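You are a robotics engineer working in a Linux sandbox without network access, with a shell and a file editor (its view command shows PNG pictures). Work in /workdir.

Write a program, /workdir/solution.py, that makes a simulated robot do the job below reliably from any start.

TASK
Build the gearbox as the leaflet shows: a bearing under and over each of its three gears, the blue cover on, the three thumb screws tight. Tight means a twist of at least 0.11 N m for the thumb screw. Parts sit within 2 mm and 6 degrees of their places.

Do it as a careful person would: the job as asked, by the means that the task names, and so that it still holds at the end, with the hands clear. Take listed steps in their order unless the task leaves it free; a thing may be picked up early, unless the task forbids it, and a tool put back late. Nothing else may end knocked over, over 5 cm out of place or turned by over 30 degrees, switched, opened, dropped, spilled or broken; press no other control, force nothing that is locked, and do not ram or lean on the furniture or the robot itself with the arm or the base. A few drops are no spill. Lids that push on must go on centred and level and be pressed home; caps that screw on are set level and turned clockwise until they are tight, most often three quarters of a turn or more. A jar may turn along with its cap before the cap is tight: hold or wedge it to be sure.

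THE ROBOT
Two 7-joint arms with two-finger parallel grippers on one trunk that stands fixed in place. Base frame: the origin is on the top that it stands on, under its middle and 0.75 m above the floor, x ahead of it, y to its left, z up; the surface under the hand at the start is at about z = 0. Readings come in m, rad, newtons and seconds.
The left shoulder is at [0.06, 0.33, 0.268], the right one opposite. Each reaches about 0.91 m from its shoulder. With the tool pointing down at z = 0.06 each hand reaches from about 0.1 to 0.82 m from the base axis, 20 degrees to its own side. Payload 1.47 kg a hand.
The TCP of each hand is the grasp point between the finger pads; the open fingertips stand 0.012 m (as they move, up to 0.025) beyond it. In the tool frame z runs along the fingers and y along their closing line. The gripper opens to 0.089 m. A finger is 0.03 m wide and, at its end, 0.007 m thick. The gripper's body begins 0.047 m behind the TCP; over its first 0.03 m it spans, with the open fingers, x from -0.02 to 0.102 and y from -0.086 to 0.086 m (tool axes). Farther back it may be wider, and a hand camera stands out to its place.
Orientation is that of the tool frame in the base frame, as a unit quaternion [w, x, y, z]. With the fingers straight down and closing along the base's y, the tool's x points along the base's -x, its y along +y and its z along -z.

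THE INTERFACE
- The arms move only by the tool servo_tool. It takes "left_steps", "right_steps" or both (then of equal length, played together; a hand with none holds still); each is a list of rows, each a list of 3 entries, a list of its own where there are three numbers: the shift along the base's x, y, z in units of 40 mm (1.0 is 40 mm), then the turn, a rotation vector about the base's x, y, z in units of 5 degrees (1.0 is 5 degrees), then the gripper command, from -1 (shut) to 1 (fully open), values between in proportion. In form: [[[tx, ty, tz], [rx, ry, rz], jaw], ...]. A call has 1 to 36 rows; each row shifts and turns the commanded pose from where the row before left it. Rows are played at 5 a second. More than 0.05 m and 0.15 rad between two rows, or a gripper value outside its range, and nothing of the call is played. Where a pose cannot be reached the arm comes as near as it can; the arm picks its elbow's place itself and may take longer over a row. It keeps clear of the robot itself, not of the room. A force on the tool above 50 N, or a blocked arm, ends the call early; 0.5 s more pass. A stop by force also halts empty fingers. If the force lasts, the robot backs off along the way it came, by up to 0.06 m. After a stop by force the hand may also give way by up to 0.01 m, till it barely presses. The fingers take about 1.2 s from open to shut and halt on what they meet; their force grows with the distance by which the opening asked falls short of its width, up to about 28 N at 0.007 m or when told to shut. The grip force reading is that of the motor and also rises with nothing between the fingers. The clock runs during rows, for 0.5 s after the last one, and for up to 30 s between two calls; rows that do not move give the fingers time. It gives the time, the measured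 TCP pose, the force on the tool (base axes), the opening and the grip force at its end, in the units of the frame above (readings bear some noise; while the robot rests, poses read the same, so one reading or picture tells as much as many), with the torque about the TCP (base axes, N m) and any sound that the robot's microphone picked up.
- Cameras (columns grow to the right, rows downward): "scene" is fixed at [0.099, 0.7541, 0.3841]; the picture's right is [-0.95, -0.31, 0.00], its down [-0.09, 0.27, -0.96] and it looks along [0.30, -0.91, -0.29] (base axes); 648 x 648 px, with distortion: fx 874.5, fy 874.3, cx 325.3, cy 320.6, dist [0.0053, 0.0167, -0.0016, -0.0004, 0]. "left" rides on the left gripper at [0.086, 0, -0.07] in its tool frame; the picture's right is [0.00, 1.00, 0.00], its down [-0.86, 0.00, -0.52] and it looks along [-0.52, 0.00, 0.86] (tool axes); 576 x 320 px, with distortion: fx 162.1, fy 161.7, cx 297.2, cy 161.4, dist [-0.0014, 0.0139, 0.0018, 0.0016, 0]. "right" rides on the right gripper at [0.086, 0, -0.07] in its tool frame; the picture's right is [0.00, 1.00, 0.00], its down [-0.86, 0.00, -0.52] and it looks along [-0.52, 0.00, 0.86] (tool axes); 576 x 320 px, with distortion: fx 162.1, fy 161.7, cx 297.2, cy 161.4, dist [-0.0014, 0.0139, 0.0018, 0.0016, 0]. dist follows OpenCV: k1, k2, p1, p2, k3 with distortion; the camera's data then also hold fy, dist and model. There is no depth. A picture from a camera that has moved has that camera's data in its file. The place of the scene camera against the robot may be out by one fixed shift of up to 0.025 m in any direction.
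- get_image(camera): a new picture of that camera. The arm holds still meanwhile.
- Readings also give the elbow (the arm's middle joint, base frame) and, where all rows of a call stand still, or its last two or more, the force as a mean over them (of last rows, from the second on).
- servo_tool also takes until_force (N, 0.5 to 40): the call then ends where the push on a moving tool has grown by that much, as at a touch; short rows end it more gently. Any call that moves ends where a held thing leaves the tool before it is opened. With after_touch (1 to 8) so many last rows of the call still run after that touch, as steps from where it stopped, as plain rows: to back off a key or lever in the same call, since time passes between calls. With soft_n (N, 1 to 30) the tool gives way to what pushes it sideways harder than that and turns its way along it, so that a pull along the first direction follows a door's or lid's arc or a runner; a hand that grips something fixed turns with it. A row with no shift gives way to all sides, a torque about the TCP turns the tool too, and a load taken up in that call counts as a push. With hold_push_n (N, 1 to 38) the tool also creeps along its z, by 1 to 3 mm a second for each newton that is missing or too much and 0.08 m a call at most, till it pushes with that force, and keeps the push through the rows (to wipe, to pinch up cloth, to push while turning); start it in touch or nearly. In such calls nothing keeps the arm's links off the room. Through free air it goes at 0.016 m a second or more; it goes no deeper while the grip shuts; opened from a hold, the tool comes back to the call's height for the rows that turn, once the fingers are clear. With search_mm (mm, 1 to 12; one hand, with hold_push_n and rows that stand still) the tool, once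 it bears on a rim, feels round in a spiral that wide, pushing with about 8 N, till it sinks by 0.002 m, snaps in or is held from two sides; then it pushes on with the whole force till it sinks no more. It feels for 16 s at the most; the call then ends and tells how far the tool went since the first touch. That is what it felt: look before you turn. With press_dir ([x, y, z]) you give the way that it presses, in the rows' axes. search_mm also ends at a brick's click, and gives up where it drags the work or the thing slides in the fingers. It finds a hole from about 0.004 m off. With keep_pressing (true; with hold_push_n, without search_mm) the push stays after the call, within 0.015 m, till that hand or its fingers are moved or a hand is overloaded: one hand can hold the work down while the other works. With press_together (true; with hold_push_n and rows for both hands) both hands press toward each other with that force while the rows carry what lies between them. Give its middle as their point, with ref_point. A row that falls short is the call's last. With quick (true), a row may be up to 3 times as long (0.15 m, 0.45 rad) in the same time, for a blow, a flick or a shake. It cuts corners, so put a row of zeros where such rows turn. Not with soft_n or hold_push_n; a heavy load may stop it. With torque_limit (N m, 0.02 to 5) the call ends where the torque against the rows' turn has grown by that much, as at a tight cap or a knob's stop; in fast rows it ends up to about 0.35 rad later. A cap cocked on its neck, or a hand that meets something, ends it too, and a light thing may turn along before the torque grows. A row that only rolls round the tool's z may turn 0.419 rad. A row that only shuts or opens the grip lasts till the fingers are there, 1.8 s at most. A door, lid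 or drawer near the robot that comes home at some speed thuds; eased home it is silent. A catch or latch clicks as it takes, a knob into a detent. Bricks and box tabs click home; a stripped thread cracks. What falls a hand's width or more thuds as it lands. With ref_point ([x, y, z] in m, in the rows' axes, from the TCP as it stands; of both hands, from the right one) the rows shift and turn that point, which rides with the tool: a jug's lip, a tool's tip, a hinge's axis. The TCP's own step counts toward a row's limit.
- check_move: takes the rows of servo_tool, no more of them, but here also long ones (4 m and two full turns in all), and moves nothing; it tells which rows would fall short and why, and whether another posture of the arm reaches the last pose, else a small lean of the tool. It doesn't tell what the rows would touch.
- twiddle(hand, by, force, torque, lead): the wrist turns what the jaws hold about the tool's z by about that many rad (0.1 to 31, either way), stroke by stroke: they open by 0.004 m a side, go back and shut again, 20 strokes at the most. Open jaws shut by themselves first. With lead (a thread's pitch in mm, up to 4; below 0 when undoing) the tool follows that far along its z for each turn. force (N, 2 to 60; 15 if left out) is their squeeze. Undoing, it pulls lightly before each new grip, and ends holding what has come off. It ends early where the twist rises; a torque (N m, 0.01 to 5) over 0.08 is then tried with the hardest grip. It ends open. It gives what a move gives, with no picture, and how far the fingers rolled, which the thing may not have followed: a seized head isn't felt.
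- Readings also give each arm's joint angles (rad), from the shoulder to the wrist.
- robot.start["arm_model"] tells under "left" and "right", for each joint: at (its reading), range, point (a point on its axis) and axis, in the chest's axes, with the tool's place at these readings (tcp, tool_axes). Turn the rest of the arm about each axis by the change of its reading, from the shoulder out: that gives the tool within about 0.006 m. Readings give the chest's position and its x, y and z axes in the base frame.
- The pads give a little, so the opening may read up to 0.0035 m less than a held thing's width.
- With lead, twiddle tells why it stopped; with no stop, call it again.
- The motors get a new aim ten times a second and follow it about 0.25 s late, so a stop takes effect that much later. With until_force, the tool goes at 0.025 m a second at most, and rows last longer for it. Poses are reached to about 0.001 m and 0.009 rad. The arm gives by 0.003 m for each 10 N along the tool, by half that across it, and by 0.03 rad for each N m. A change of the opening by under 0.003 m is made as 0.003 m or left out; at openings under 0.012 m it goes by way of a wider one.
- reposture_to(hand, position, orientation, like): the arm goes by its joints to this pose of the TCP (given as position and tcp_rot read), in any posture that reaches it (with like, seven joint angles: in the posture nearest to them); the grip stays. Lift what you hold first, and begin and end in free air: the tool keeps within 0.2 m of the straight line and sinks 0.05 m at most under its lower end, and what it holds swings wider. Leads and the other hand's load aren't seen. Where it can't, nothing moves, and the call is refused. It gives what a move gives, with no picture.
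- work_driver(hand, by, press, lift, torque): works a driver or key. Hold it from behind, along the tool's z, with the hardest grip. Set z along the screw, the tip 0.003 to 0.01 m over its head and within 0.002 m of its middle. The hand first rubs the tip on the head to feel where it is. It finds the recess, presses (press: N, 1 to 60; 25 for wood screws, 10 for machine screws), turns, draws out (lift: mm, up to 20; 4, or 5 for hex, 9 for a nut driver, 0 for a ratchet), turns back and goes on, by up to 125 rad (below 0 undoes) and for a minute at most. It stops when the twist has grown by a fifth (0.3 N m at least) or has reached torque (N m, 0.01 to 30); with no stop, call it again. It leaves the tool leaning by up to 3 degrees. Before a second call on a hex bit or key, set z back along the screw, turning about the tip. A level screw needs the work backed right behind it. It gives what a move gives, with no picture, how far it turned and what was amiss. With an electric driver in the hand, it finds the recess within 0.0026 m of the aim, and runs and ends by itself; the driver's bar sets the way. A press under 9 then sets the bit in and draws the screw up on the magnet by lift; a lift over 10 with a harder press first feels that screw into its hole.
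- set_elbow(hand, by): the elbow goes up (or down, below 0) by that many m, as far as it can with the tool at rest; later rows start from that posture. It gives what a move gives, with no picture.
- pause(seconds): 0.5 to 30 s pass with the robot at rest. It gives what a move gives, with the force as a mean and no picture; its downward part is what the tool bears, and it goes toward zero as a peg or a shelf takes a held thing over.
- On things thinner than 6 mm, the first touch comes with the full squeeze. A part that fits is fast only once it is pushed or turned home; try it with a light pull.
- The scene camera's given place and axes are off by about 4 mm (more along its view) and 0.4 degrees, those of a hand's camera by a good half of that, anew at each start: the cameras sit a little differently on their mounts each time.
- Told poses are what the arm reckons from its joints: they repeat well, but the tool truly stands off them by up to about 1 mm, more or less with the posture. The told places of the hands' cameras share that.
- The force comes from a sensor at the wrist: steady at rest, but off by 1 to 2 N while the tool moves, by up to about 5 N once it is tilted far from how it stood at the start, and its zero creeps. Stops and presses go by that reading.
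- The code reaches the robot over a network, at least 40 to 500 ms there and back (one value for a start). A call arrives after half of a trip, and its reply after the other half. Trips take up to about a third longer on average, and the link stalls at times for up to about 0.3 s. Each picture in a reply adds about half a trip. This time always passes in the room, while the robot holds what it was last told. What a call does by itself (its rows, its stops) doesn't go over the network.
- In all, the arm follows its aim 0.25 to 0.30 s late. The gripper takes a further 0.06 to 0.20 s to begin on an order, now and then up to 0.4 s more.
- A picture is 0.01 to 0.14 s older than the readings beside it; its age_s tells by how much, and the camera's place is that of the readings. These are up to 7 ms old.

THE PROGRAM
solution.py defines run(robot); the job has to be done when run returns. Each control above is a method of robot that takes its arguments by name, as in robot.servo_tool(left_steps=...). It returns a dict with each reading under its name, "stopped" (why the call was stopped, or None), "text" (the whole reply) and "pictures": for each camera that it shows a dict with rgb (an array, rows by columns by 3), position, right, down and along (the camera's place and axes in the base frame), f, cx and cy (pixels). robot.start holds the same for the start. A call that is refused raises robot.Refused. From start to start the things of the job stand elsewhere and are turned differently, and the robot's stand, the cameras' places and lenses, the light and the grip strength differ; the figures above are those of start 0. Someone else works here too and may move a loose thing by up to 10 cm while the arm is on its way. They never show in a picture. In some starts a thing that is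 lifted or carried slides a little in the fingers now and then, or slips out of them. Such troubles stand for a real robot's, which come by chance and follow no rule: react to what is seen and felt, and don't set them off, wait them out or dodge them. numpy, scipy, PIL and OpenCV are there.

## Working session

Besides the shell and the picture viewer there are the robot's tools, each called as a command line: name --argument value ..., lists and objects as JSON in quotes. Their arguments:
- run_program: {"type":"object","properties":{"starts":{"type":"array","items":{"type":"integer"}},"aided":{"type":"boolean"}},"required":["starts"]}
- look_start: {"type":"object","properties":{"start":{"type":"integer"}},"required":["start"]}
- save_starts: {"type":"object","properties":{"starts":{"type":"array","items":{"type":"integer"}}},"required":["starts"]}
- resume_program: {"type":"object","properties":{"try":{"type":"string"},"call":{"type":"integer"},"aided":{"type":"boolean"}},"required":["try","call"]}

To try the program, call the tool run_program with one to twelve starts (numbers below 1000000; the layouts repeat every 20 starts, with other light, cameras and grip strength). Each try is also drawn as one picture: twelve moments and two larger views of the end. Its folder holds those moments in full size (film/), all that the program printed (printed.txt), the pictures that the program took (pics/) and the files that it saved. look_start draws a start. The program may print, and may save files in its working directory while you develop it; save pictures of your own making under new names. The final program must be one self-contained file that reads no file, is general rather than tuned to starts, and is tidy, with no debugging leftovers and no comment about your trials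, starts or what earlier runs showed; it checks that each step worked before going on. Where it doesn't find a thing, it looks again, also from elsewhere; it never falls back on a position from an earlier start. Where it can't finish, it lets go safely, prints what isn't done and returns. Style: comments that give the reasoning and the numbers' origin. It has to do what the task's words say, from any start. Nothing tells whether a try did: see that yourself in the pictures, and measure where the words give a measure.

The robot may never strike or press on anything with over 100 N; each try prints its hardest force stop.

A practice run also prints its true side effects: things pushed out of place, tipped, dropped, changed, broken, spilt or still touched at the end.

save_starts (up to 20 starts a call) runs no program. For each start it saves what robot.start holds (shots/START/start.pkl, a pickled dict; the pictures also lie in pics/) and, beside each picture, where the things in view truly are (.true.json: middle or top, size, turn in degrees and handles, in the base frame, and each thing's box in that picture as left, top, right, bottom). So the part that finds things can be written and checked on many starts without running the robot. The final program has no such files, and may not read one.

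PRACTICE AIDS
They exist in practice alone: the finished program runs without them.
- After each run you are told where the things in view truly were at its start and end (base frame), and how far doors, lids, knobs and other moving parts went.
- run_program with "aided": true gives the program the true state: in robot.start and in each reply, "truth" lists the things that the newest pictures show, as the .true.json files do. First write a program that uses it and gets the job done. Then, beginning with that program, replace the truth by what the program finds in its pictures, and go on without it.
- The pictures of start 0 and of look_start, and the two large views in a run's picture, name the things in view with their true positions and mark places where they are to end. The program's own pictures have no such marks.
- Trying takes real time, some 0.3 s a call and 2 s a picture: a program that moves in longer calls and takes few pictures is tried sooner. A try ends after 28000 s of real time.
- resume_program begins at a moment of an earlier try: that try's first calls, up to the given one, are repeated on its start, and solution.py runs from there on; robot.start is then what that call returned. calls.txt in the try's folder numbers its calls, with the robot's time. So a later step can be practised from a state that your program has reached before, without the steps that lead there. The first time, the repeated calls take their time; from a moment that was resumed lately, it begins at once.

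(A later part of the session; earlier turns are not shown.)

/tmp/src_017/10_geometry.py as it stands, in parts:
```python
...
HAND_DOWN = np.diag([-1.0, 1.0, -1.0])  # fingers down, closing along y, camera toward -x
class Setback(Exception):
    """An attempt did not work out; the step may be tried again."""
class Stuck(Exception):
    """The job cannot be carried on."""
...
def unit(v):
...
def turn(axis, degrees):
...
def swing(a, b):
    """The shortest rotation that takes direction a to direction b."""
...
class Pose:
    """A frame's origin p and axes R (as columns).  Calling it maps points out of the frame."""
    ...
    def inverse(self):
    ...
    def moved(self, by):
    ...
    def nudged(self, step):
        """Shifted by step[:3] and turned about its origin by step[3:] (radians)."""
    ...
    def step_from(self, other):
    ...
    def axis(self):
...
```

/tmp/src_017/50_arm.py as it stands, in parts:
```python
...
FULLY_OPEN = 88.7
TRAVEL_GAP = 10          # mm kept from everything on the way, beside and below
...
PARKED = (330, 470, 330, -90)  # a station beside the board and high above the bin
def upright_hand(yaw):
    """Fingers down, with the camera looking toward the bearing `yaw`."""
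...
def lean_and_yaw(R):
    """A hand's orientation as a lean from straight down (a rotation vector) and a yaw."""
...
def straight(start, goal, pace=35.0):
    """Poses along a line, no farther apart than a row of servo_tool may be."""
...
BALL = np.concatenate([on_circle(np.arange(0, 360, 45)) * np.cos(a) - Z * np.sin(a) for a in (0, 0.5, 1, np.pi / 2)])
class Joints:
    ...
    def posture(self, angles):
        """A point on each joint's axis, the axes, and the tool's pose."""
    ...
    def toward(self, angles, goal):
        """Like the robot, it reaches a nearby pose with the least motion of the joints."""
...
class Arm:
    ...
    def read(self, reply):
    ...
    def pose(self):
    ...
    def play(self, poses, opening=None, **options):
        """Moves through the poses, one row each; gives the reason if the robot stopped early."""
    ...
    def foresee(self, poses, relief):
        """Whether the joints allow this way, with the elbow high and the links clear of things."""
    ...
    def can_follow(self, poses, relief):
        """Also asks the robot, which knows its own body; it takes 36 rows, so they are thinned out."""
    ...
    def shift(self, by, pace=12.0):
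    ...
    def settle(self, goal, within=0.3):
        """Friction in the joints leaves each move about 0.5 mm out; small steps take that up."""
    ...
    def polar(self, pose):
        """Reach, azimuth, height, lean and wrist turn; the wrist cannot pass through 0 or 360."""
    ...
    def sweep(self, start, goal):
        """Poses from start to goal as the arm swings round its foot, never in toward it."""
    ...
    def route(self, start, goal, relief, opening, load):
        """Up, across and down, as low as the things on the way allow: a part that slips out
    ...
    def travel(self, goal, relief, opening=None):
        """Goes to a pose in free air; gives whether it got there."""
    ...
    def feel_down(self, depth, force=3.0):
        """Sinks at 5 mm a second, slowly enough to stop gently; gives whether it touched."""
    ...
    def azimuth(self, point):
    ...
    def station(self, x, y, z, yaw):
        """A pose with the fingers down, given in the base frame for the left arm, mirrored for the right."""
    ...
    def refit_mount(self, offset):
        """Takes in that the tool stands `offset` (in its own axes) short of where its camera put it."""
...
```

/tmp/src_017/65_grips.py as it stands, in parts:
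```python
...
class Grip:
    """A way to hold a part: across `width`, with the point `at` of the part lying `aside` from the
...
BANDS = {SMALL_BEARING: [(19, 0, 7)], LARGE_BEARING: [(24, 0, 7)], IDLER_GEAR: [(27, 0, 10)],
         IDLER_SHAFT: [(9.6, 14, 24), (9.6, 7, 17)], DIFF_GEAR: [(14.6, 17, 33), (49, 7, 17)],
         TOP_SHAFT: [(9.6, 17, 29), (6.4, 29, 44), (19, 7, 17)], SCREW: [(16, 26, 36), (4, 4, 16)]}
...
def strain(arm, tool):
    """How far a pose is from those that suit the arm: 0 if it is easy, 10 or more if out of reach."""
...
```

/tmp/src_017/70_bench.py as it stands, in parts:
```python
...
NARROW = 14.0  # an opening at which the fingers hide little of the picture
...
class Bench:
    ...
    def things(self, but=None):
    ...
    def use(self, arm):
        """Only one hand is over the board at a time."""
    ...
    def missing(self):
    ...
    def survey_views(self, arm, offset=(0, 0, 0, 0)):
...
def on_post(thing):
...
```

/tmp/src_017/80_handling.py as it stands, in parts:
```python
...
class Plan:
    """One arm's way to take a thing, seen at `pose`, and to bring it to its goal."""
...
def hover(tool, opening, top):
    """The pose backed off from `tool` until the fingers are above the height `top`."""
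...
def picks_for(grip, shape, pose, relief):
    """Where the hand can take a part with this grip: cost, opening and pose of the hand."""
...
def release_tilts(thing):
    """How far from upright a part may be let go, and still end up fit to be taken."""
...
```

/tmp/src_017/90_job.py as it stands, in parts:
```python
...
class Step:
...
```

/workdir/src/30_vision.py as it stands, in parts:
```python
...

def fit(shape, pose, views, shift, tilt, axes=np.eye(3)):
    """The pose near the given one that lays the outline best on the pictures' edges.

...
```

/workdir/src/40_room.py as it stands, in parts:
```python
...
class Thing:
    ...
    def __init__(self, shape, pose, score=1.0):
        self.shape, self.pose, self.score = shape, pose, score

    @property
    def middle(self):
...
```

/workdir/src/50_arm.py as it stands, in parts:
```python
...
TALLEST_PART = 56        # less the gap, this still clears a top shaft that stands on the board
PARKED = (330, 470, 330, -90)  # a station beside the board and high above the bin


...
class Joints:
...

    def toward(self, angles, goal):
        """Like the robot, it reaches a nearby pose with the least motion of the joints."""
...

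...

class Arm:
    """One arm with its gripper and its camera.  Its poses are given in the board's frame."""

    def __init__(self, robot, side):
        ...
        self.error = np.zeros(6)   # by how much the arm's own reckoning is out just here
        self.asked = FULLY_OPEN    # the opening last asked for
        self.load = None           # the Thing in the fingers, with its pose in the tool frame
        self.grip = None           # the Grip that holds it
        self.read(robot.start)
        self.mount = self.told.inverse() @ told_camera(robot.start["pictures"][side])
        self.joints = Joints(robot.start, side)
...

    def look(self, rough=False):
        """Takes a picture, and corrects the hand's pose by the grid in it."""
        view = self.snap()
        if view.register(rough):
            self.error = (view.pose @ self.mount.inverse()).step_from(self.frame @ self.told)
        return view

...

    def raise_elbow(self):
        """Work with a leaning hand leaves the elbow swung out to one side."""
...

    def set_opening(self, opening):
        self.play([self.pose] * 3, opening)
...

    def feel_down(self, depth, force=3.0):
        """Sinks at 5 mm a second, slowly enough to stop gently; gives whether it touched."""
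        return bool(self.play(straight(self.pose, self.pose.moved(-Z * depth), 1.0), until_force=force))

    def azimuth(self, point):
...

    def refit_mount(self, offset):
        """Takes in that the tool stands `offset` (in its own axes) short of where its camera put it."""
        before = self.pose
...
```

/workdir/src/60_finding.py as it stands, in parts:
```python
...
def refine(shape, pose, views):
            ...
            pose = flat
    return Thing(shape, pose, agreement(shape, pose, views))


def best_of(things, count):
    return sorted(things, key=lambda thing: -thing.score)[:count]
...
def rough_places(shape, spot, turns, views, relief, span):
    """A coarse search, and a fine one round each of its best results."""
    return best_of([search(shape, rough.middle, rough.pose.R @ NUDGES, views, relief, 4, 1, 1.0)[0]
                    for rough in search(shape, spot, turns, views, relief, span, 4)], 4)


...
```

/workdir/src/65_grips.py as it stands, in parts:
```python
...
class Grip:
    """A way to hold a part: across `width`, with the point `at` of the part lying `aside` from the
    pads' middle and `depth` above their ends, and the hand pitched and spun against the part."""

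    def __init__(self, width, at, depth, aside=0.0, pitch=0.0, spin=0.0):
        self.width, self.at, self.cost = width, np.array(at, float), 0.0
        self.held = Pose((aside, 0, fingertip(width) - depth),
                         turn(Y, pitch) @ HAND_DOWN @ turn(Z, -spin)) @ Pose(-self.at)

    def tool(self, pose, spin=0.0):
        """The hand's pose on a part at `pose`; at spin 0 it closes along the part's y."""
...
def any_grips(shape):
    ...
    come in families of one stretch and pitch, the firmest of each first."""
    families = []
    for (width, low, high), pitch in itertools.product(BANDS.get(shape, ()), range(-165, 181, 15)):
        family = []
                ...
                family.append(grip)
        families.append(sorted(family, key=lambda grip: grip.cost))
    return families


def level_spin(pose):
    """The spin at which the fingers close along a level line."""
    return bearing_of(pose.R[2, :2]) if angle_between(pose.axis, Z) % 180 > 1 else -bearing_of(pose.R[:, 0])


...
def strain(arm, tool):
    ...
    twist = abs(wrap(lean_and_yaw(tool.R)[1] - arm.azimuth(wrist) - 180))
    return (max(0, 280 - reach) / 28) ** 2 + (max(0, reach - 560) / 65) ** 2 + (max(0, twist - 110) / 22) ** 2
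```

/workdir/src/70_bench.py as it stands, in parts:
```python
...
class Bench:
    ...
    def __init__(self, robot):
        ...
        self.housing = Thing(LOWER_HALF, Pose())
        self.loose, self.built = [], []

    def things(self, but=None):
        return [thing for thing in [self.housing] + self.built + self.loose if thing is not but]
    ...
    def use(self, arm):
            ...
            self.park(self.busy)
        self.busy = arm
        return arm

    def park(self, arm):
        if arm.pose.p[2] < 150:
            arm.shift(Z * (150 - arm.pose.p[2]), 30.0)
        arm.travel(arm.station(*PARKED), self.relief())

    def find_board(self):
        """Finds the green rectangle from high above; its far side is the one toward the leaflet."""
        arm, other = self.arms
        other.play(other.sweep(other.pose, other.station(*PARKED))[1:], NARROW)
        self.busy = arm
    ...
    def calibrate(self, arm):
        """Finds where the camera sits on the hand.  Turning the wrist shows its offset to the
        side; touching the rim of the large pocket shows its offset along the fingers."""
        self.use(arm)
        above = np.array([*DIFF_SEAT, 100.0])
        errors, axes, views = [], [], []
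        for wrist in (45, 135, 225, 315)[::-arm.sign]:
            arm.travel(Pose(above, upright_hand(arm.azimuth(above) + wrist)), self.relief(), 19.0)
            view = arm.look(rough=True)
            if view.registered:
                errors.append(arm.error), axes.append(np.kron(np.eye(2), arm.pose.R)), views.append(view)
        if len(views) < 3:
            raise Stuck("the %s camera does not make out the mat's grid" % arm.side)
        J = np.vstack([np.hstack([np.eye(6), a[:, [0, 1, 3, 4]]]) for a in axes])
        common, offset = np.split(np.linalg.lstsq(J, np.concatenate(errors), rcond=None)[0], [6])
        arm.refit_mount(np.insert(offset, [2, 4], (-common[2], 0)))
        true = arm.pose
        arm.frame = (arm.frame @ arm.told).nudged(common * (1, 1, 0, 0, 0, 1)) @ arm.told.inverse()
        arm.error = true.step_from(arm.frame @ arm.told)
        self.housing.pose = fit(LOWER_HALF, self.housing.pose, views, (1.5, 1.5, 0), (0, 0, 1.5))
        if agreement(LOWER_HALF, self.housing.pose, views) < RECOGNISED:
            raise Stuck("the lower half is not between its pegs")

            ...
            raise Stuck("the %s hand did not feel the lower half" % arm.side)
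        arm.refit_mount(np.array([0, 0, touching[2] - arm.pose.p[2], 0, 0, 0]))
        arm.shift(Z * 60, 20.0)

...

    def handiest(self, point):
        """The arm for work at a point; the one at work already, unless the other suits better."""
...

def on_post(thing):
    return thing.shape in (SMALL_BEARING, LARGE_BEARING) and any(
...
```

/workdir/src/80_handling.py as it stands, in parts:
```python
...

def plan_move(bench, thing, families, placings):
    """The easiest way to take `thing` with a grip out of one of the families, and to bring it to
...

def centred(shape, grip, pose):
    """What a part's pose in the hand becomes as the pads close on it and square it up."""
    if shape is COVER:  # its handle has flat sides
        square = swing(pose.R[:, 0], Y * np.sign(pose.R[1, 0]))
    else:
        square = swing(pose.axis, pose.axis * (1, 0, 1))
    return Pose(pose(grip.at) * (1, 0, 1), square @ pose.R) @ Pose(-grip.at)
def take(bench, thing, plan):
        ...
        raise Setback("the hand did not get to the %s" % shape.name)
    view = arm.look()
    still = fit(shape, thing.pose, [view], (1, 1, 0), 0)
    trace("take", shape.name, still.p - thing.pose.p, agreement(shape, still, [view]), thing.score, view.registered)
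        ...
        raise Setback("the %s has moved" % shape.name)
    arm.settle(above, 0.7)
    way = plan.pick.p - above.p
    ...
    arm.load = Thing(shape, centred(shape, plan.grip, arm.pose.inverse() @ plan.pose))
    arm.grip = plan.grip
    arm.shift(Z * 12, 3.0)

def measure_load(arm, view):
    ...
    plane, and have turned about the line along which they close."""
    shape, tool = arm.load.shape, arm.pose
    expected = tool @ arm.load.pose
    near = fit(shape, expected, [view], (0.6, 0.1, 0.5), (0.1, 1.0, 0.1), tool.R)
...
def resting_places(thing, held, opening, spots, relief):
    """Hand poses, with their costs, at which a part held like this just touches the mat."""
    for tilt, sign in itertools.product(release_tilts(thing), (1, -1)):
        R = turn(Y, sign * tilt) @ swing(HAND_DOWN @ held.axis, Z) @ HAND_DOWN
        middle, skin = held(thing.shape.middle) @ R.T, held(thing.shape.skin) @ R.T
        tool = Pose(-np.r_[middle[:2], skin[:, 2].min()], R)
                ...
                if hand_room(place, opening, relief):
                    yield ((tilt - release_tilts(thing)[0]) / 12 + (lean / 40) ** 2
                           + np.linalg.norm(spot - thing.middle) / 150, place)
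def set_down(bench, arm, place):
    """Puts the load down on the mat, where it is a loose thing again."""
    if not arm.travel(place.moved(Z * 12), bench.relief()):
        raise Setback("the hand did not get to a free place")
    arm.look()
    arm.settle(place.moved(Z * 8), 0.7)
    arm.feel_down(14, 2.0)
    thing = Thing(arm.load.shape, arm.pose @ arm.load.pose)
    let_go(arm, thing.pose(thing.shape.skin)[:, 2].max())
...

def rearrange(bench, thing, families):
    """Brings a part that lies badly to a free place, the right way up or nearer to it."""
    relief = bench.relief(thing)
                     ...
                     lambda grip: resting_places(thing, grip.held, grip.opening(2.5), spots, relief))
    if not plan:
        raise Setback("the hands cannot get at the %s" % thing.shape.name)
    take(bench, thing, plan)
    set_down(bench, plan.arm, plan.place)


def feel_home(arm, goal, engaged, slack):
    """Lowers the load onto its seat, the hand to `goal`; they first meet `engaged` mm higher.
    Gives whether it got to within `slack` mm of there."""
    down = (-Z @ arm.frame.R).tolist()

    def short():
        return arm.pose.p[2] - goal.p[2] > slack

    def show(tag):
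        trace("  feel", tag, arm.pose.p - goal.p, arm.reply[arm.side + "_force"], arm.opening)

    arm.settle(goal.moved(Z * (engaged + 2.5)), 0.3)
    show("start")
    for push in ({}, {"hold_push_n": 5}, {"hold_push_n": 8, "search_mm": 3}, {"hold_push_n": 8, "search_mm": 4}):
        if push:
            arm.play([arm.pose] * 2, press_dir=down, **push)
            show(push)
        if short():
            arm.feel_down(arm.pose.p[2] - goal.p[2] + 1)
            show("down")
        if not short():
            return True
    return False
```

```bash
cd /workdir && cat > /tmp/t2.py <<'E'
import resource,os,sys
os.chdir('/workdir'); sys.path.insert(0,'/workdir')
exec(open('/workdir/dev.py').read())
def cross(shape,pose,views):
    out=[]
    for v in views:
        _,n,_,c=v.probe(shape,pose,[0]); c=c[:,0]
        if not len(c): continue
        d=as_complex(n)**2
        out+=list(c[(d*np.conj(np.sum(d*np.maximum(c,0)))).real<0])
    return np.sum(out)/max(len(out),15)
import collections
R=collections.defaultdict(list)
for s in (0,2,4,5,7,8,9):
    r='017_start%d'%s; b=bench_at(r,0); V=[v for v in logged(r,calls=range(20,80)) if v.opening<16][-22:]
    for t in b.loose:
        c=nearest_views(V,t.middle,6)
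        if not on_post(t): c=among(c,b.things(t))
        R[t.shape.name].append((agreement(t.shape,t.pose,c),cross(t.shape,t.pose,c)))
for k,v in R.items():
    v=np.array(v); print(k,np.sort(v[:,0])[:3],np.median(v[:,0]).round(2),'cross',np.sort(v[:,1])[:4],np.median(v[:,1]).round(2))
b=bench_at('017_start4',8); K=[t for t in b.things() if not(t.shape is SMALL_BEARING and t in b.loose)]
V=logged('017_start4',calls=range(329,376))
for m,a in (([-139.76,-61.91,25.43],[0.99,0,0.11]),([-299.73,72.94,8.18],[-0.83,0.04,0.56]),([145.7,-239.12,23.31],[-0.93,0.05,0.37]),([-93,-122,25.5],[-.8,.3,.5])):
    m=np.array(m); c=among(nearest_views(V,m,6),K); P=Pose(m,swing(Z,unit(np.array(a))))@Pose(-SMALL_BEARING.middle); t=refine(SMALL_BEARING,P,c)
    print(t.middle,t.pose.axis,t.score,cross(t.shape,t.pose,c))
c=among(V[:9],K); near=np.array([-85,-125,27.])
for m,k in ((c,'among'),(without(c,blocks_of(FIXTURES+K)),'open')): print(k,np.array(spots(m,near,12)).round().tolist())
print([ (x.middle,x.pose.axis,x.score) for x in rough_places(SMALL_BEARING,np.array([-93,-122,23]),ANY_TURN,nearest_views(c,near,6),c[0].relief,11)])
E
python3 /tmp/t2.py
```

```text
small bearing [0.67 0.7  0.71] 0.74 cross [0.66 0.69 0.69 0.7 ] 0.71
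large bearing [0.72 0.73 0.73] 0.75 cross [0.68 0.7  0.7  0.71] 0.72
cover [0.77 0.77 0.78] 0.78 cross [0.71 0.73 0.74 0.75] 0.75
differential gear [0.79 0.82 0.83] 0.85 cross [0.77 0.77 0.8  0.82] 0.82
idler gear [0.71 0.75 0.76] 0.81 cross [0.67 0.69 0.72 0.76] 0.76
top shaft [0.53 0.62 0.63] 0.69 cross [0.37 0.57 0.59 0.62] 0.62
idler shaft [0.61 0.63 0.64] 0.65 cross [0.74 0.75 0.76 0.76] 0.76
thumb screw [0.47 0.47 0.48] 0.53 cross [0.28 0.36 0.38 0.39] 0.46
[-137.87  -60.69   28.03] [ 0.99 -0.01  0.15] 0.042864168417805736 -0.11376828778926683
[-300.6    72.71    6.78] [-0.82  0.02  0.57] 0.6907577301029568 -0.315520452436076
[ 144.07 -238.56   21.92] [-0.94 -0.    0.34] 0.008327425091515517 -0.14341567753803866
[ -94.15 -123.02   25.94] [-0.84  0.13  0.52] 0.48551619955267983 0.5033977546176397
among [[-156.0, -44.0, 23.0], [-146.0, -46.0, 7.0], [-166.0, -46.0, 7.0], [-146.0, -32.0, 7.0], [-106.0, -46.0, 23.0], [-42.0, -30.0, 23.0], [-106.0, 2.0, 23.0], [-52.0, -32.0, 39.0], [-18.0, 18.0, 39.0], [0.0, -50.0, 39.0], [14.0, -48.0, 23.0], [-40.0, -50.0, 39.0]]
open [[-108.0, -46.0, 23.0], [-150.0, -30.0, 23.0], [-46.0, -16.0, 23.0], [-180.0, -30.0, 7.0], [-148.0, -82.0, 7.0], [-106.0, 14.0, 23.0], [-150.0, 20.0, 23.0], [-148.0, -52.0, 7.0], [-56.0, -22.0, 39.0], [-112.0, 4.0, 39.0], [-134.0, 0.0, 23.0], [-132.0, -52.0, 23.0]]
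[(array([ -95.  , -122.  ,   28.19]), array([ 0.34,  0.1 , -0.93]), np.float64(0.3743097214471726)), (array([ -95.  , -122.  ,   28.19]), array([-0.34, -0.1 ,  0.93]), np.float64(0.37430911593967015)), (array([ -97.  , -122.  ,   30.95]), array([-0.1 , -0.24,  0.96]), np.float64(0.3705619812011719)), (array([ -97.  , -122.  ,   30.95]), array([ 0.1 ,  0.24, -0.96]), np.float64(0.3705618051382212))]
```

```bash
cd /workdir && cat > ed.py <<'E'
def sub(p,*pairs):
    s=open(p).read()
    for a,b in zip(pairs[::2],pairs[1::2]):
        assert s.count(a)==1,(p,a[:60],s.count(a)); s=s.replace(a,b)
    open(p,'w').write(s)
def between(p,a,b):
    s=open(p).read(); i=s.index(a); return s[i:s.index(b,i)] if b else s[i:]
E
python3 - <<'E'
from ed import *
p='src/30_vision.py'
sub(p,'''def fit(shape''','''def likeness(shape, pose, views):
    """The agreement, but no more than twice that of the stretches that run across the main
    direction: a few long straight edges would otherwise pass for a part seen from its side."""
    crossing = [[]]
    for view in views:
        _, normals, _, clear = view.probe(shape, pose, [0])
        direction = as_complex(normals) ** 2
        main = direction @ np.maximum(clear[:, 0], 0)
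        crossing.append(clear[(direction * np.conj(main)).real < 0, 0])
    crossing = np.concatenate(crossing)
    return min(agreement(shape, pose, views), 2 * float(crossing.sum()) / max(len(crossing), 15))


def fit(shape''')
p='src/60_finding.py'
sub(p,'''    return Thing(shape, pose, agreement(shape, pose, views))


def best_of''','''    return Thing(shape, pose, likeness(shape, pose, views))


def best_of''',
'''    return best_of([search(shape, rough.middle, rough.pose.R @ NUDGES, views, relief, 4, 1, 1.0)[0]
                    for rough in search(shape, spot, turns, views, relief, span, 4)], 4)
''','''    poses = [search(shape, rough.middle, rough.pose.R @ NUDGES, views, relief, 4, 1, 1.0)[0].pose
             for rough in search(shape, spot, turns, views, relief, span, 4)]
    return best_of([Thing(shape, pose, likeness(shape, pose, views)) for pose in poses], 4)
''')

p='src/50_arm.py'
sub(p,'''PARKED = (330, 470, 330, -90)  # a station beside the board and high above the bin
''','',
between(p,'    def toward(self','class Arm'),'''    def toward(self, angles, goal, steps=3, moving=1):
        """Like the robot, it reaches a nearby pose with the least motion of the (moving) joints."""
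        for _ in range(steps):
            points, axes, tool = self.posture(angles)
            J = np.vstack([np.cross(axes, tool.p - points).T, axes.T]) * moving
            step = J.T @ np.linalg.solve(J @ J.T + 1e-6 * np.eye(6), goal.step_from(tool))
            angles = angles + step / max(1, 2 * abs(step).max())
        return angles

    def unwound(self, angles):
        """The posture that holds the tool in the same pose with the third joint at 0."""
        seed = np.r_[angles[0] + angles[2], 0, 0, angles[3], 0, angles[5:]]
        return self.toward(seed, self.posture(angles)[2], 20, np.arange(7) != 2)

    def underside(self, angles):
        """Points round the forearm and the wrist, which are about 130 mm thick, and round the
        elbow, which bulges out by as much to the side."""
        points, axes, _ = self.posture(angles)
        forearm = points[5] + np.outer((0, 70, 140, 210, 280), unit(axes[4] * (axes[4] @ (points[3] - points[5]))))
        centres = np.r_[forearm, points[3] + np.outer((-55, 55), axes[3]), points[6:]]
        return (centres[:, None] + BALL * np.reshape((85, 75, 65, 65, 65, 80, 80, 60), (-1, 1, 1))).reshape(-1, 3)


''',
'''        self.asked = FULLY_OPEN''','''        self.height_error = 0.0    # the part of that which a touch has shown
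        self.asked = FULLY_OPEN''',
'''        """Takes a picture, and corrects the hand's pose by the grid in it."""
''','''        """Takes a picture, and corrects the hand's pose by the grid in it.  The height is left
        alone: the arm reckons that to 0.3 mm, the camera only to 1 mm."""
''',
'''            self.error = (view.pose @ self.mount.inverse()).step_from(self.frame @ self.told)
''','''            self.error = self.pose_in(view).step_from(self.frame @ self.told)
            self.error[2] = self.height_error
''',
'''    def look(self, rough''','''    def pose_in(self, view):
        return view.pose @ self.mount.inverse()

    def look(self, rough''',
between(p,'    def raise_elbow','    def set_opening'),'''    def rise_to(self, height):
        if self.pose.p[2] < height - 3:
            self.shift(Z * (height - self.pose.p[2]), 25.0)

    def unwind(self, allowed=0.9):
        """With the upper arm near upright the first and third joints drift apart from move to move,
        until the elbow swings out to the side or a joint meets its limit.  This takes that back."""
        if abs(self.angles[2]) > allowed:
            self.rise_to(150)  # the hand may sink by 50 mm on the way
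            *xyz, w = Rotation.from_matrix(self.told.R).as_quat().tolist()
            try:
                self.read(self.robot.reposture_to(hand=self.side, position=(self.told.p / 1000).tolist(),
                                                  orientation=[w, *xyz], like=self.joints.unwound(self.angles).tolist()))
            except self.robot.Refused:
                self.read(self.robot.set_elbow(hand=self.side, by=0.2))

''',
'''    def feel_down(self, depth, force=3.0):
        """Sinks at 5 mm a second, slowly enough to stop gently; gives whether it touched."""
        return bool(self.play(straight(self.pose, self.pose.moved(-Z * depth), 1.0), until_force=force))
''','''    def feel_down(self, depth, force=3.0, pace=1.0):
        """Sinks by `pace` mm a row, slowly enough to stop gently; gives whether it touched."""
        return bool(self.play(straight(self.pose, self.pose.moved(-Z * depth), pace), until_force=force))

    def press_down(self, force, **options):
        self.play([self.pose] * 2, press_dir=(-Z @ self.frame.R).tolist(), hold_push_n=force, **options)
''',
between(p,'\n    def refit_mount',None),'''
    def parking(self):
        """A pose beside the board: on the left high above the bin, on the right short of the wall."""
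        return self.station(330, 470 if self.sign > 0 else min(470, 440 + self.frame.p[1]), 330, -90)
''')

p='src/65_grips.py'
sub(p,'''    pads' middle and `depth` above their ends, and the hand pitched and spun against the part."""

    def __init__(self, width, at, depth, aside=0.0, pitch=0.0, spin=0.0):
        self.width, self.at, self.cost = width, np.array(at, float), 0.0
        self.held = Pose((aside, 0, fingertip(width) - depth),
                         turn(Y, pitch) @ HAND_DOWN @ turn(Z, -spin)) @ Pose(-self.at)
''','''    pads' middle and `depth` above their ends, and the hand pitched and spun against the part.
    An endwise grip closes along the part's axis."""

    def __init__(self, width, at, depth, aside=0.0, pitch=0.0, spin=0.0, endwise=False):
        self.width, self.at, self.endwise, self.cost = width, np.array(at, float), endwise, 0.0
        R = turn(Y, pitch) @ HAND_DOWN @ turn(Z, -spin) @ turn(X, 90 * endwise)
        self.held = Pose((aside, 0, fingertip(width) - depth), R) @ Pose(-self.at)
''',
'''        families.append(sorted(family, key=lambda grip: grip.cost))
    return families
''','''        families.append(sorted(family, key=lambda grip: grip.cost))
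    if shape in BANDS:  # where there is no room beside a part that lies or stands on edge
        families.append([Grip(shape.length, shape.middle, depth, aside, endwise=True)
                         for depth in (5, 2.5, 0)[:2 + shape.reversible] for aside in (0, -10, 10)])
        for grip in families[-1]:
            grip.cost = 3.0
    return families
''',
'''    return (max(0, 280 - reach) / 28) ** 2 + (max(0, reach - 560) / 65) ** 2 + (max(0, twist - 110) / 22) ** 2
''','''    # The wrist, the gripper's body and the camera have to stay off the other arm's base.
    apart = np.linalg.norm((tool(np.array([(0, 0, -247), (0, 0, -100), (86, 0, -80)])) - arm.frame(arm.foot * (1, -1, 1)))[:, :2], axis=1)
    return ((max(0, 280 - reach) / 28) ** 2 + (max(0, reach - 560) / 65) ** 2 + (max(0, twist - 110) / 22) ** 2
            + np.sum((np.maximum((175, 160, 130) - apart, 0) / 12) ** 2))
''')

p='src/70_bench.py'
sub(p,'''        self.loose, self.built = [], []
''','''        self.loose, self.built = [], []
        self.unfound = 0  # how many parts even the widest search has not turned up
''',
between(p,'        self.busy = arm\n        return arm','    def find_board'),'''        self.busy = arm
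        arm.unwind()
        return arm

    def park(self, arm):
        arm.rise_to(150)
        if not arm.foresee(arm.sweep(arm.pose, arm.parking()), self.relief()):
            arm.unwind(0.2)
        arm.travel(arm.parking(), self.relief())

''',
'other.station(*PARKED)','other.parking()',
between(p,'        errors, axes, views = [], [], []','        self.housing.pose = fit(LOWER_HALF, self.housing'),'''        errors, axes, views = [], [], []
        for wrist in (45, 135, 225, 315)[::-arm.sign]:
            arm.travel(Pose(above, upright_hand(arm.azimuth(above) + wrist)), self.relief(), 19.0)
            view = arm.look(rough=True)
            if view.registered:
                errors.append(arm.pose_in(view).step_from(arm.frame @ arm.told))
                axes.append(np.kron(np.eye(2), arm.pose.R))
                views.append(view)
        if len(views) < 3:
            raise Stuck("the %s camera does not make out the mat's grid" % arm.side)
        # What turns along with the wrist is the mount's error; the rest is that of the board's place.
        J = np.vstack([np.hstack([np.eye(6), a[:, [0, 1, 3, 4]]]) for a in axes])
        common, offset = np.split(np.linalg.lstsq(J, np.concatenate(errors), rcond=None)[0], [6])
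        arm.mount = Pose().nudged(np.insert(offset, [2, 4], (-common[2], 0))) @ arm.mount
        arm.frame = (arm.frame @ arm.told).nudged(common * (1, 1, 0, 0, 0, 1)) @ arm.told.inverse()
        arm.error = np.zeros(6)
''',
'''        arm.refit_mount(np.array([0, 0, touching[2] - arm.pose.p[2], 0, 0, 0]))
''','''        arm.press_down(3)
        arm.error[2] = arm.height_error = touching[2] - arm.pose.p[2]
        arm.mount = arm.mount.moved(Z * arm.height_error)
        trace("touch", arm.side, arm.height_error, arm.reply[arm.side + "_force"])
''',
'''        """Finds where the camera sits on the hand.  Turning the wrist shows its offset to the
        side; touching the rim of the large pocket shows its offset along the fingers."""''',
'''        """Finds where the camera sits on the hand by turning the wrist, and the fingers' true
        height by touching the rim of the large pocket."""''',
between(p,'    def handiest','def on_post'),'''    def viewpoints(self, arm, point, count, height, spread, opening, relief):
        """The cost of seeing a point from several sides, and the hand's poses for that.  The point
        is best seen between the open fingers; if need be the hand keeps farther off or higher up."""
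        options, chosen, now = [], [], arm.polar(arm.pose)[6]
        for wrist, (ahead, aside, rise, cost) in itertools.product(range(30, 331, 15), (
                (15, 0, 0, 0), (2, 0, 25, 1.5), (-15, 0, 60, 4), (75, 0, 0, 3), (45, 70, 0, 4), (45, -70, 0, 4))):
            yaw = arm.azimuth(point) + wrist
            tool = Pose(point * (1, 1, 0) + turn(Z, yaw) @ (ahead, aside, height + rise), upright_hand(yaw))
            if relief.headroom(tool(np.concatenate(hand_points(round(opening)))), TRAVEL_GAP) > TRAVEL_GAP / 2:
                options.append((strain(arm, tool) + cost + abs(wrist - now) / 100, wrist, tool))
        while options and len(chosen) < count:
            chosen.append(min(options, key=lambda o: o[0]))
            options = [o for o in options if abs(o[1] - chosen[-1][1]) >= spread and o[0] < chosen[0][0] + 12]
        chosen.sort(key=lambda o: o[1])
        if chosen and abs(chosen[0][1] - now) > abs(chosen[-1][1] - now):
            chosen.reverse()
        cost = (sum(o[0] for o in chosen) + 15 * (count - len(chosen))) / count + 1.5 * (arm is not self.busy)
        return cost, arm, [o[2] for o in chosen]

    def close_views(self, point, count, height=95.0, spread=70.0, opening=70.0):
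        relief, views = self.relief(), []
        _, arm, tools = min((self.viewpoints(arm, point, count, height, spread, opening, relief) for arm in self.arms),
                            key=lambda o: o[0])
        for tool in tools:
            self.use(arm).travel(tool, relief, opening)
            views.append(arm.look())
        return views

    def review(self, views, but=None):
        """Forgets loose things that these pictures ought to show and do not: they have been moved."""
        for thing in [thing for thing in self.loose if thing is not but]:
            close = [view for view in views if np.linalg.norm(view.pose.p - thing.middle) < 270
                     and view.sees(thing.pose(thing.shape.skin)).mean() > 0.8]
            if len(close) > 1 and agreement(thing.shape, thing.pose, close) < 0.45 * thing.score:
                seen = fit(thing.shape, thing.pose, close, (1, 1, 0), 0)
                trace("review", thing.shape.name, thing.middle, thing.score, agreement(thing.shape, thing.pose, close), agreement(thing.shape, seen, close), len(close))
                if agreement(thing.shape, seen, close) < 0.45 * thing.score:
                    self.loose.remove(thing)
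                    self.lost_at = thing.middle

    def look_for(self, shape):
        """Searches round the place where something was lost, and then all over the bench, for
        this shape and for whatever else is missing, since that may lie in the hands' way."""
        def content():
            self.unfound = min(self.unfound, len(self.missing()))
            return len(self.missing()) == self.unfound and any(thing.shape is shape for thing in self.loose)

        for offset in (None, (0, 0, 0, 0), (35, 40, -15, 25), (-25, -30, 40, -25)):
            if content():
                return
            if offset:
                views = [view for arm in sorted(self.arms, key=lambda arm: arm is not self.busy)
                         for view in self.survey_views(arm, offset)]
            elif self.lost_at is not None:
                views = self.close_views(self.lost_at, 6, 125.0, 45.0, NARROW)
            else:
                continue
            self.review(views)
            wanted = self.missing()
            found = recognise(views, wanted, self.things(), None if offset else self.lost_at)
            trace("look_for", offset, [s.name for s in wanted], [v.call for v in views][::len(views) - 1], *[x for t in found for x in (t.shape.name, t.middle, t.pose.axis, t.score)])
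            self.loose += found
        self.unfound = len(self.missing())
        if not content():
            raise Stuck("no %s is to be found" % shape.name)

    def examine(self, thing):
        """Measures a loose thing from close by; forgets it if it is not there any more."""
        views = self.close_views(thing.middle, 3, max(80.0, thing.middle[2] + 55))
        self.review(views, thing)
        seen = Thing(thing.shape, thing.pose, 0.0)
        if on_post(thing):
            seen.pose = fit(thing.shape, thing.pose, views, (0.7, 0.7, 0), 0)
            seen.score = agreement(thing.shape, seen.pose, views)
        if seen.score < 0.6:
            views = among(views, self.things(thing))
            seen = refine(thing.shape, thing.pose, views)
        if seen.score < 0.6 and thing.shape is not COVER and views:
            seen = best_of([seen, locate(thing.shape, thing.middle, ANY_TURN, views, views[0].relief, 14)], 1)[0]
        thing.pose, thing.score = seen.pose, seen.score
        if seen.score < RECOGNISED:
            trace("not there", thing.shape.name, thing.middle, seen.score)
            self.loose.remove(thing)
            self.lost_at = thing.middle

    def find(self, shape):
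        """A loose part of this shape, freshly measured.  One that has fallen comes first."""
        examined = []
        for _ in range(8):
            self.look_for(shape)
            thing = min((thing for thing in self.loose if thing.shape is shape),
                        key=lambda thing: np.linalg.norm(thing.middle) + 500 * on_post(thing))
            if thing in examined:
                return thing
            self.examine(thing)
            examined.append(thing)
        raise Stuck("the %s is never where it was seen" % shape.name)


''',
'''        self.unfound = 0  # how many''','''        self.lost_at = None  # where a part was last missed
        self.unfound = 0     # how many''')

p='src/40_room.py'
sub(p,'''        self.shape, self.pose, self.score = shape, pose, score
''','''        self.shape, self.pose, self.score = shape, pose, score
        self.failed = []  # hand poses in which taking it did not work
''')

p='src/80_handling.py'
sub(p,between(p,'def plan_move','def centred'),'''def ways_to_move(bench, thing, families, placings, relief):
    """Plans, with their costs, that take `thing` with a grip out of one of the families and bring
    it to one of the hand poses that placings(grip) offers."""
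    shape = thing.shape
    poses = [thing.pose] + [thing.pose @ Pose(2 * shape.middle, HAND_DOWN)] * shape.reversible
    for pose, family in itertools.product(poses, families):
        for grip in family:
            picks = list(picks_for(grip, shape, pose, relief))
            places = list(placings(grip)) if picks else []
            for arm in bench.arms if places else ():
                ends = [(cost + strain(arm, tool), arm.polar(tool)[6], tool) for cost, tool in places]
                for cost, opening, pick in picks:
                    cost += grip.cost + strain(arm, pick) + (arm is not bench.busy)
                    cost += 4 * sum(abs(np.sum(pick.R * other.R)) > 2.7 for other in thing.failed)
                    wrist = arm.polar(pick)[6]
                    ranked = sorted(((cost + c + abs(w - wrist) / 150, tool) for c, w, tool in ends), key=lambda o: o[0])
                    yield from ((c, Plan(arm, grip, pose, opening, pick, tool)) for c, tool in ranked[:6:2])
            if places:
                break


def plan_move(bench, thing, families, placings):
    """The easiest of those ways that an arm can follow; None if there is none."""
    relief, top, failed = bench.relief(thing), thing.pose(thing.shape.skin)[:, 2].max(), []
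    options = sorted(ways_to_move(bench, thing, families, placings, relief), key=lambda o: o[0])

    def way(plan):
        arm, above = plan.arm, hover(plan.pick, plan.opening, top + 8)
        load = Thing(thing.shape, plan.pick.inverse() @ plan.pose)
        return (arm.route(arm.pose, above, relief, plan.opening, None) + straight(above, plan.pick)
                + arm.route(plan.pick, plan.place, relief, plan.opening, load))

    bench.use(bench.busy)
    for cost, plan in options:
        before = [other for other in failed if other.arm is plan.arm]
        if cost > 35 or len(before) == 30 or any(
                np.sum(other.pick.R * plan.pick.R) > 2.85 and np.sum(other.place.R * plan.place.R) > 2.7 for other in before):
            continue
        if plan.arm.foresee(way(plan), relief) and bench.use(plan.arm).can_follow(way(plan), relief):
            trace("plan", thing.shape.name, plan.arm.side, cost, len(failed), "pick", lean_and_yaw(plan.pick.R), "place", lean_and_yaw(plan.place.R), plan.opening, plan.grip.width, plan.grip.held(plan.grip.at))
            return plan
        failed.append(plan)
    trace("no plan", thing.shape.name, len(options), len(failed))
    return None


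''',
'''    if shape is COVER:  # its handle has flat sides
        square = swing(pose.R[:, 0], Y * np.sign(pose.R[1, 0]))
''','''    if shape is COVER or grip.endwise:  # the pads lie on flat faces
        normal = pose.R[:, 2 * grip.endwise]
        square = swing(normal, Y * np.sign(normal[1]))
''',
between(p,'    view = arm.look()\n    still','    arm.settle(above, 0.7)'),'''    views = [arm.look()]
    if not on_post(thing):
        views = among(views, bench.things(thing))
    still = fit(shape, thing.pose, views, (1, 1, 0), 0)
    trace("take", shape.name, still.p - thing.pose.p, agreement(shape, still, views), thing.score, views[0].registered)
    thing.failed.append(plan.pick)
    if agreement(shape, still, views) < 0.4 * thing.score or np.linalg.norm(still.p - thing.pose.p) > 2.5:
        raise Setback("the %s has moved" % shape.name)
''',
'''    arm.grip = plan.grip
''','''    arm.grip, arm.gripped = plan.grip, arm.opening
''',
'''    shape, tool = arm.load.shape, arm.pose
    expected''','''    shape, tool = arm.load.shape, arm.pose_in(view)
    if abs(arm.opening - arm.gripped) > 1.5:
        arm.load.pose = arm.load.pose.moved(Z * 10)  # most likely down to a thinner stretch
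        raise Setback("the %s has slid in the fingers" % shape.name)
    expected''',
'''    for tilt, sign in itertools.product(release_tilts(thing), (1, -1)):
        R = turn(Y, sign * tilt) @ swing(HAND_DOWN @ held.axis, Z) @ HAND_DOWN
''','''    endwise, tilts = abs(held.axis[1]) > 0.7, release_tilts(thing)
    if endwise:  # it is let go lying, or, if it is a disc, tipped so that it falls flat
        tilts = (50,) if thing.shape.length < 15 else (90,)
    for tilt, sign in itertools.product(tilts, (1, -1)):
        R = (turn(X, sign * (90 - tilt)) if endwise else turn(Y, sign * tilt) @ swing(HAND_DOWN @ held.axis, Z)) @ HAND_DOWN
''',
'''((tilt - release_tilts(thing)[0]) / 12''','''((tilt - tilts[0]) / 12''',
'''    if not arm.travel(place.moved(Z * 12), bench.relief()):
        raise Setback("the hand did not get to a free place")
    arm.look()
    arm.settle(place.moved(Z * 8), 0.7)
    arm.feel_down(14, 2.0)
''','''    if not arm.travel(place.moved(Z * 16), bench.relief()):
        raise Setback("the hand did not get to a free place")
    arm.look()
    arm.settle(place.moved(Z * 16), 0.7)
    if not arm.feel_down(13, 3.0, 2.0):
        arm.feel_down(16, 2.5)
''',
between(p,'    down = (-Z @ arm.frame.R)',None),'''    def short():
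        return arm.pose.p[2] - goal.p[2] > slack

    def show(tag):
        trace("  feel", tag, arm.pose.p - goal.p, arm.reply[arm.side + "_force"], arm.opening)

    arm.settle(goal.moved(Z * (arm.pose.p[2] - goal.p[2])), 0.5)
    if not arm.feel_down(arm.pose.p[2] - goal.p[2] - engaged - 2.5, pace=2.5):
        arm.settle(goal.moved(Z * (engaged + 2.5)), 0.3)
    show("start")
    for force, options in ((0, {}), (5, {}), (8, {"search_mm": 3}), (8, {"search_mm": 4})):
        if force:
            arm.press_down(force, **options)
            show((force, options))
        if short():
            arm.feel_down(arm.pose.p[2] - goal.p[2] + 1)
            show("down")
        if not short():
            return True
    return False
''',
'''    if not plan:
        raise Setback("the hands cannot get at the %s" % thing.shape.name)
    take(''','''    if not plan:
        others = [other for other in bench.loose if other is not thing and np.linalg.norm(other.middle - thing.middle) < 50 + 50 * (other.shape is COVER)]
        if not others or not clearing:
            raise Setback("the hands cannot get at the %s" % thing.shape.name)
        bench.examine(others[0])
        return others[0] in bench.loose and rearrange(bench, others[0], [], False)
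    take(''',
'def rearrange(bench, thing, families):\n    """Brings a part that lies badly to a free place, the right way up or nearer to it."""',
'def rearrange(bench, thing, families, clearing=True):\n    """Brings a part that lies badly to a free place, the right way up or nearer to it.  If the hands\n    cannot get at it, a part that lies close by is cleared away instead."""')
sub('src/50_arm.py','''        self.grip = None           # the Grip that holds it
''','''        self.grip = None           # the Grip that holds it
        self.gripped = 0.0         # the opening at which the fingers closed on it
''')
sub('src/65_grips.py','''    families = []
    for (width''','''    if shape is COVER:
        return [[Grip(14, (0, 1.2, 32), 11.5, spin=spin)] for spin in (90, -90)]
    families = []
    for (width''','BANDS.get(shape, ())','BANDS[shape]',
between('src/65_grips.py','    if shape in BANDS:  # where','    return families'),'''    # Where there is no room beside a part that lies or stands on edge, there may be at its ends.
    families.append([Grip(shape.length, shape.middle, depth, aside, endwise=True)
                     for depth in (5, 2.5, 0)[:2 + shape.reversible] for aside in (0, -10, 10)])
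    for grip in families[-1]:
        grip.cost = 3.0
''')
E
grep -n "handiest\|fixture_blocks\|in_the_way\|PARKED\|raise_elbow\|refit_mount" src/*.py
```

```text
src/90_job.py:155:    arm = bench.use(bench.handiest(screw.middle))
```

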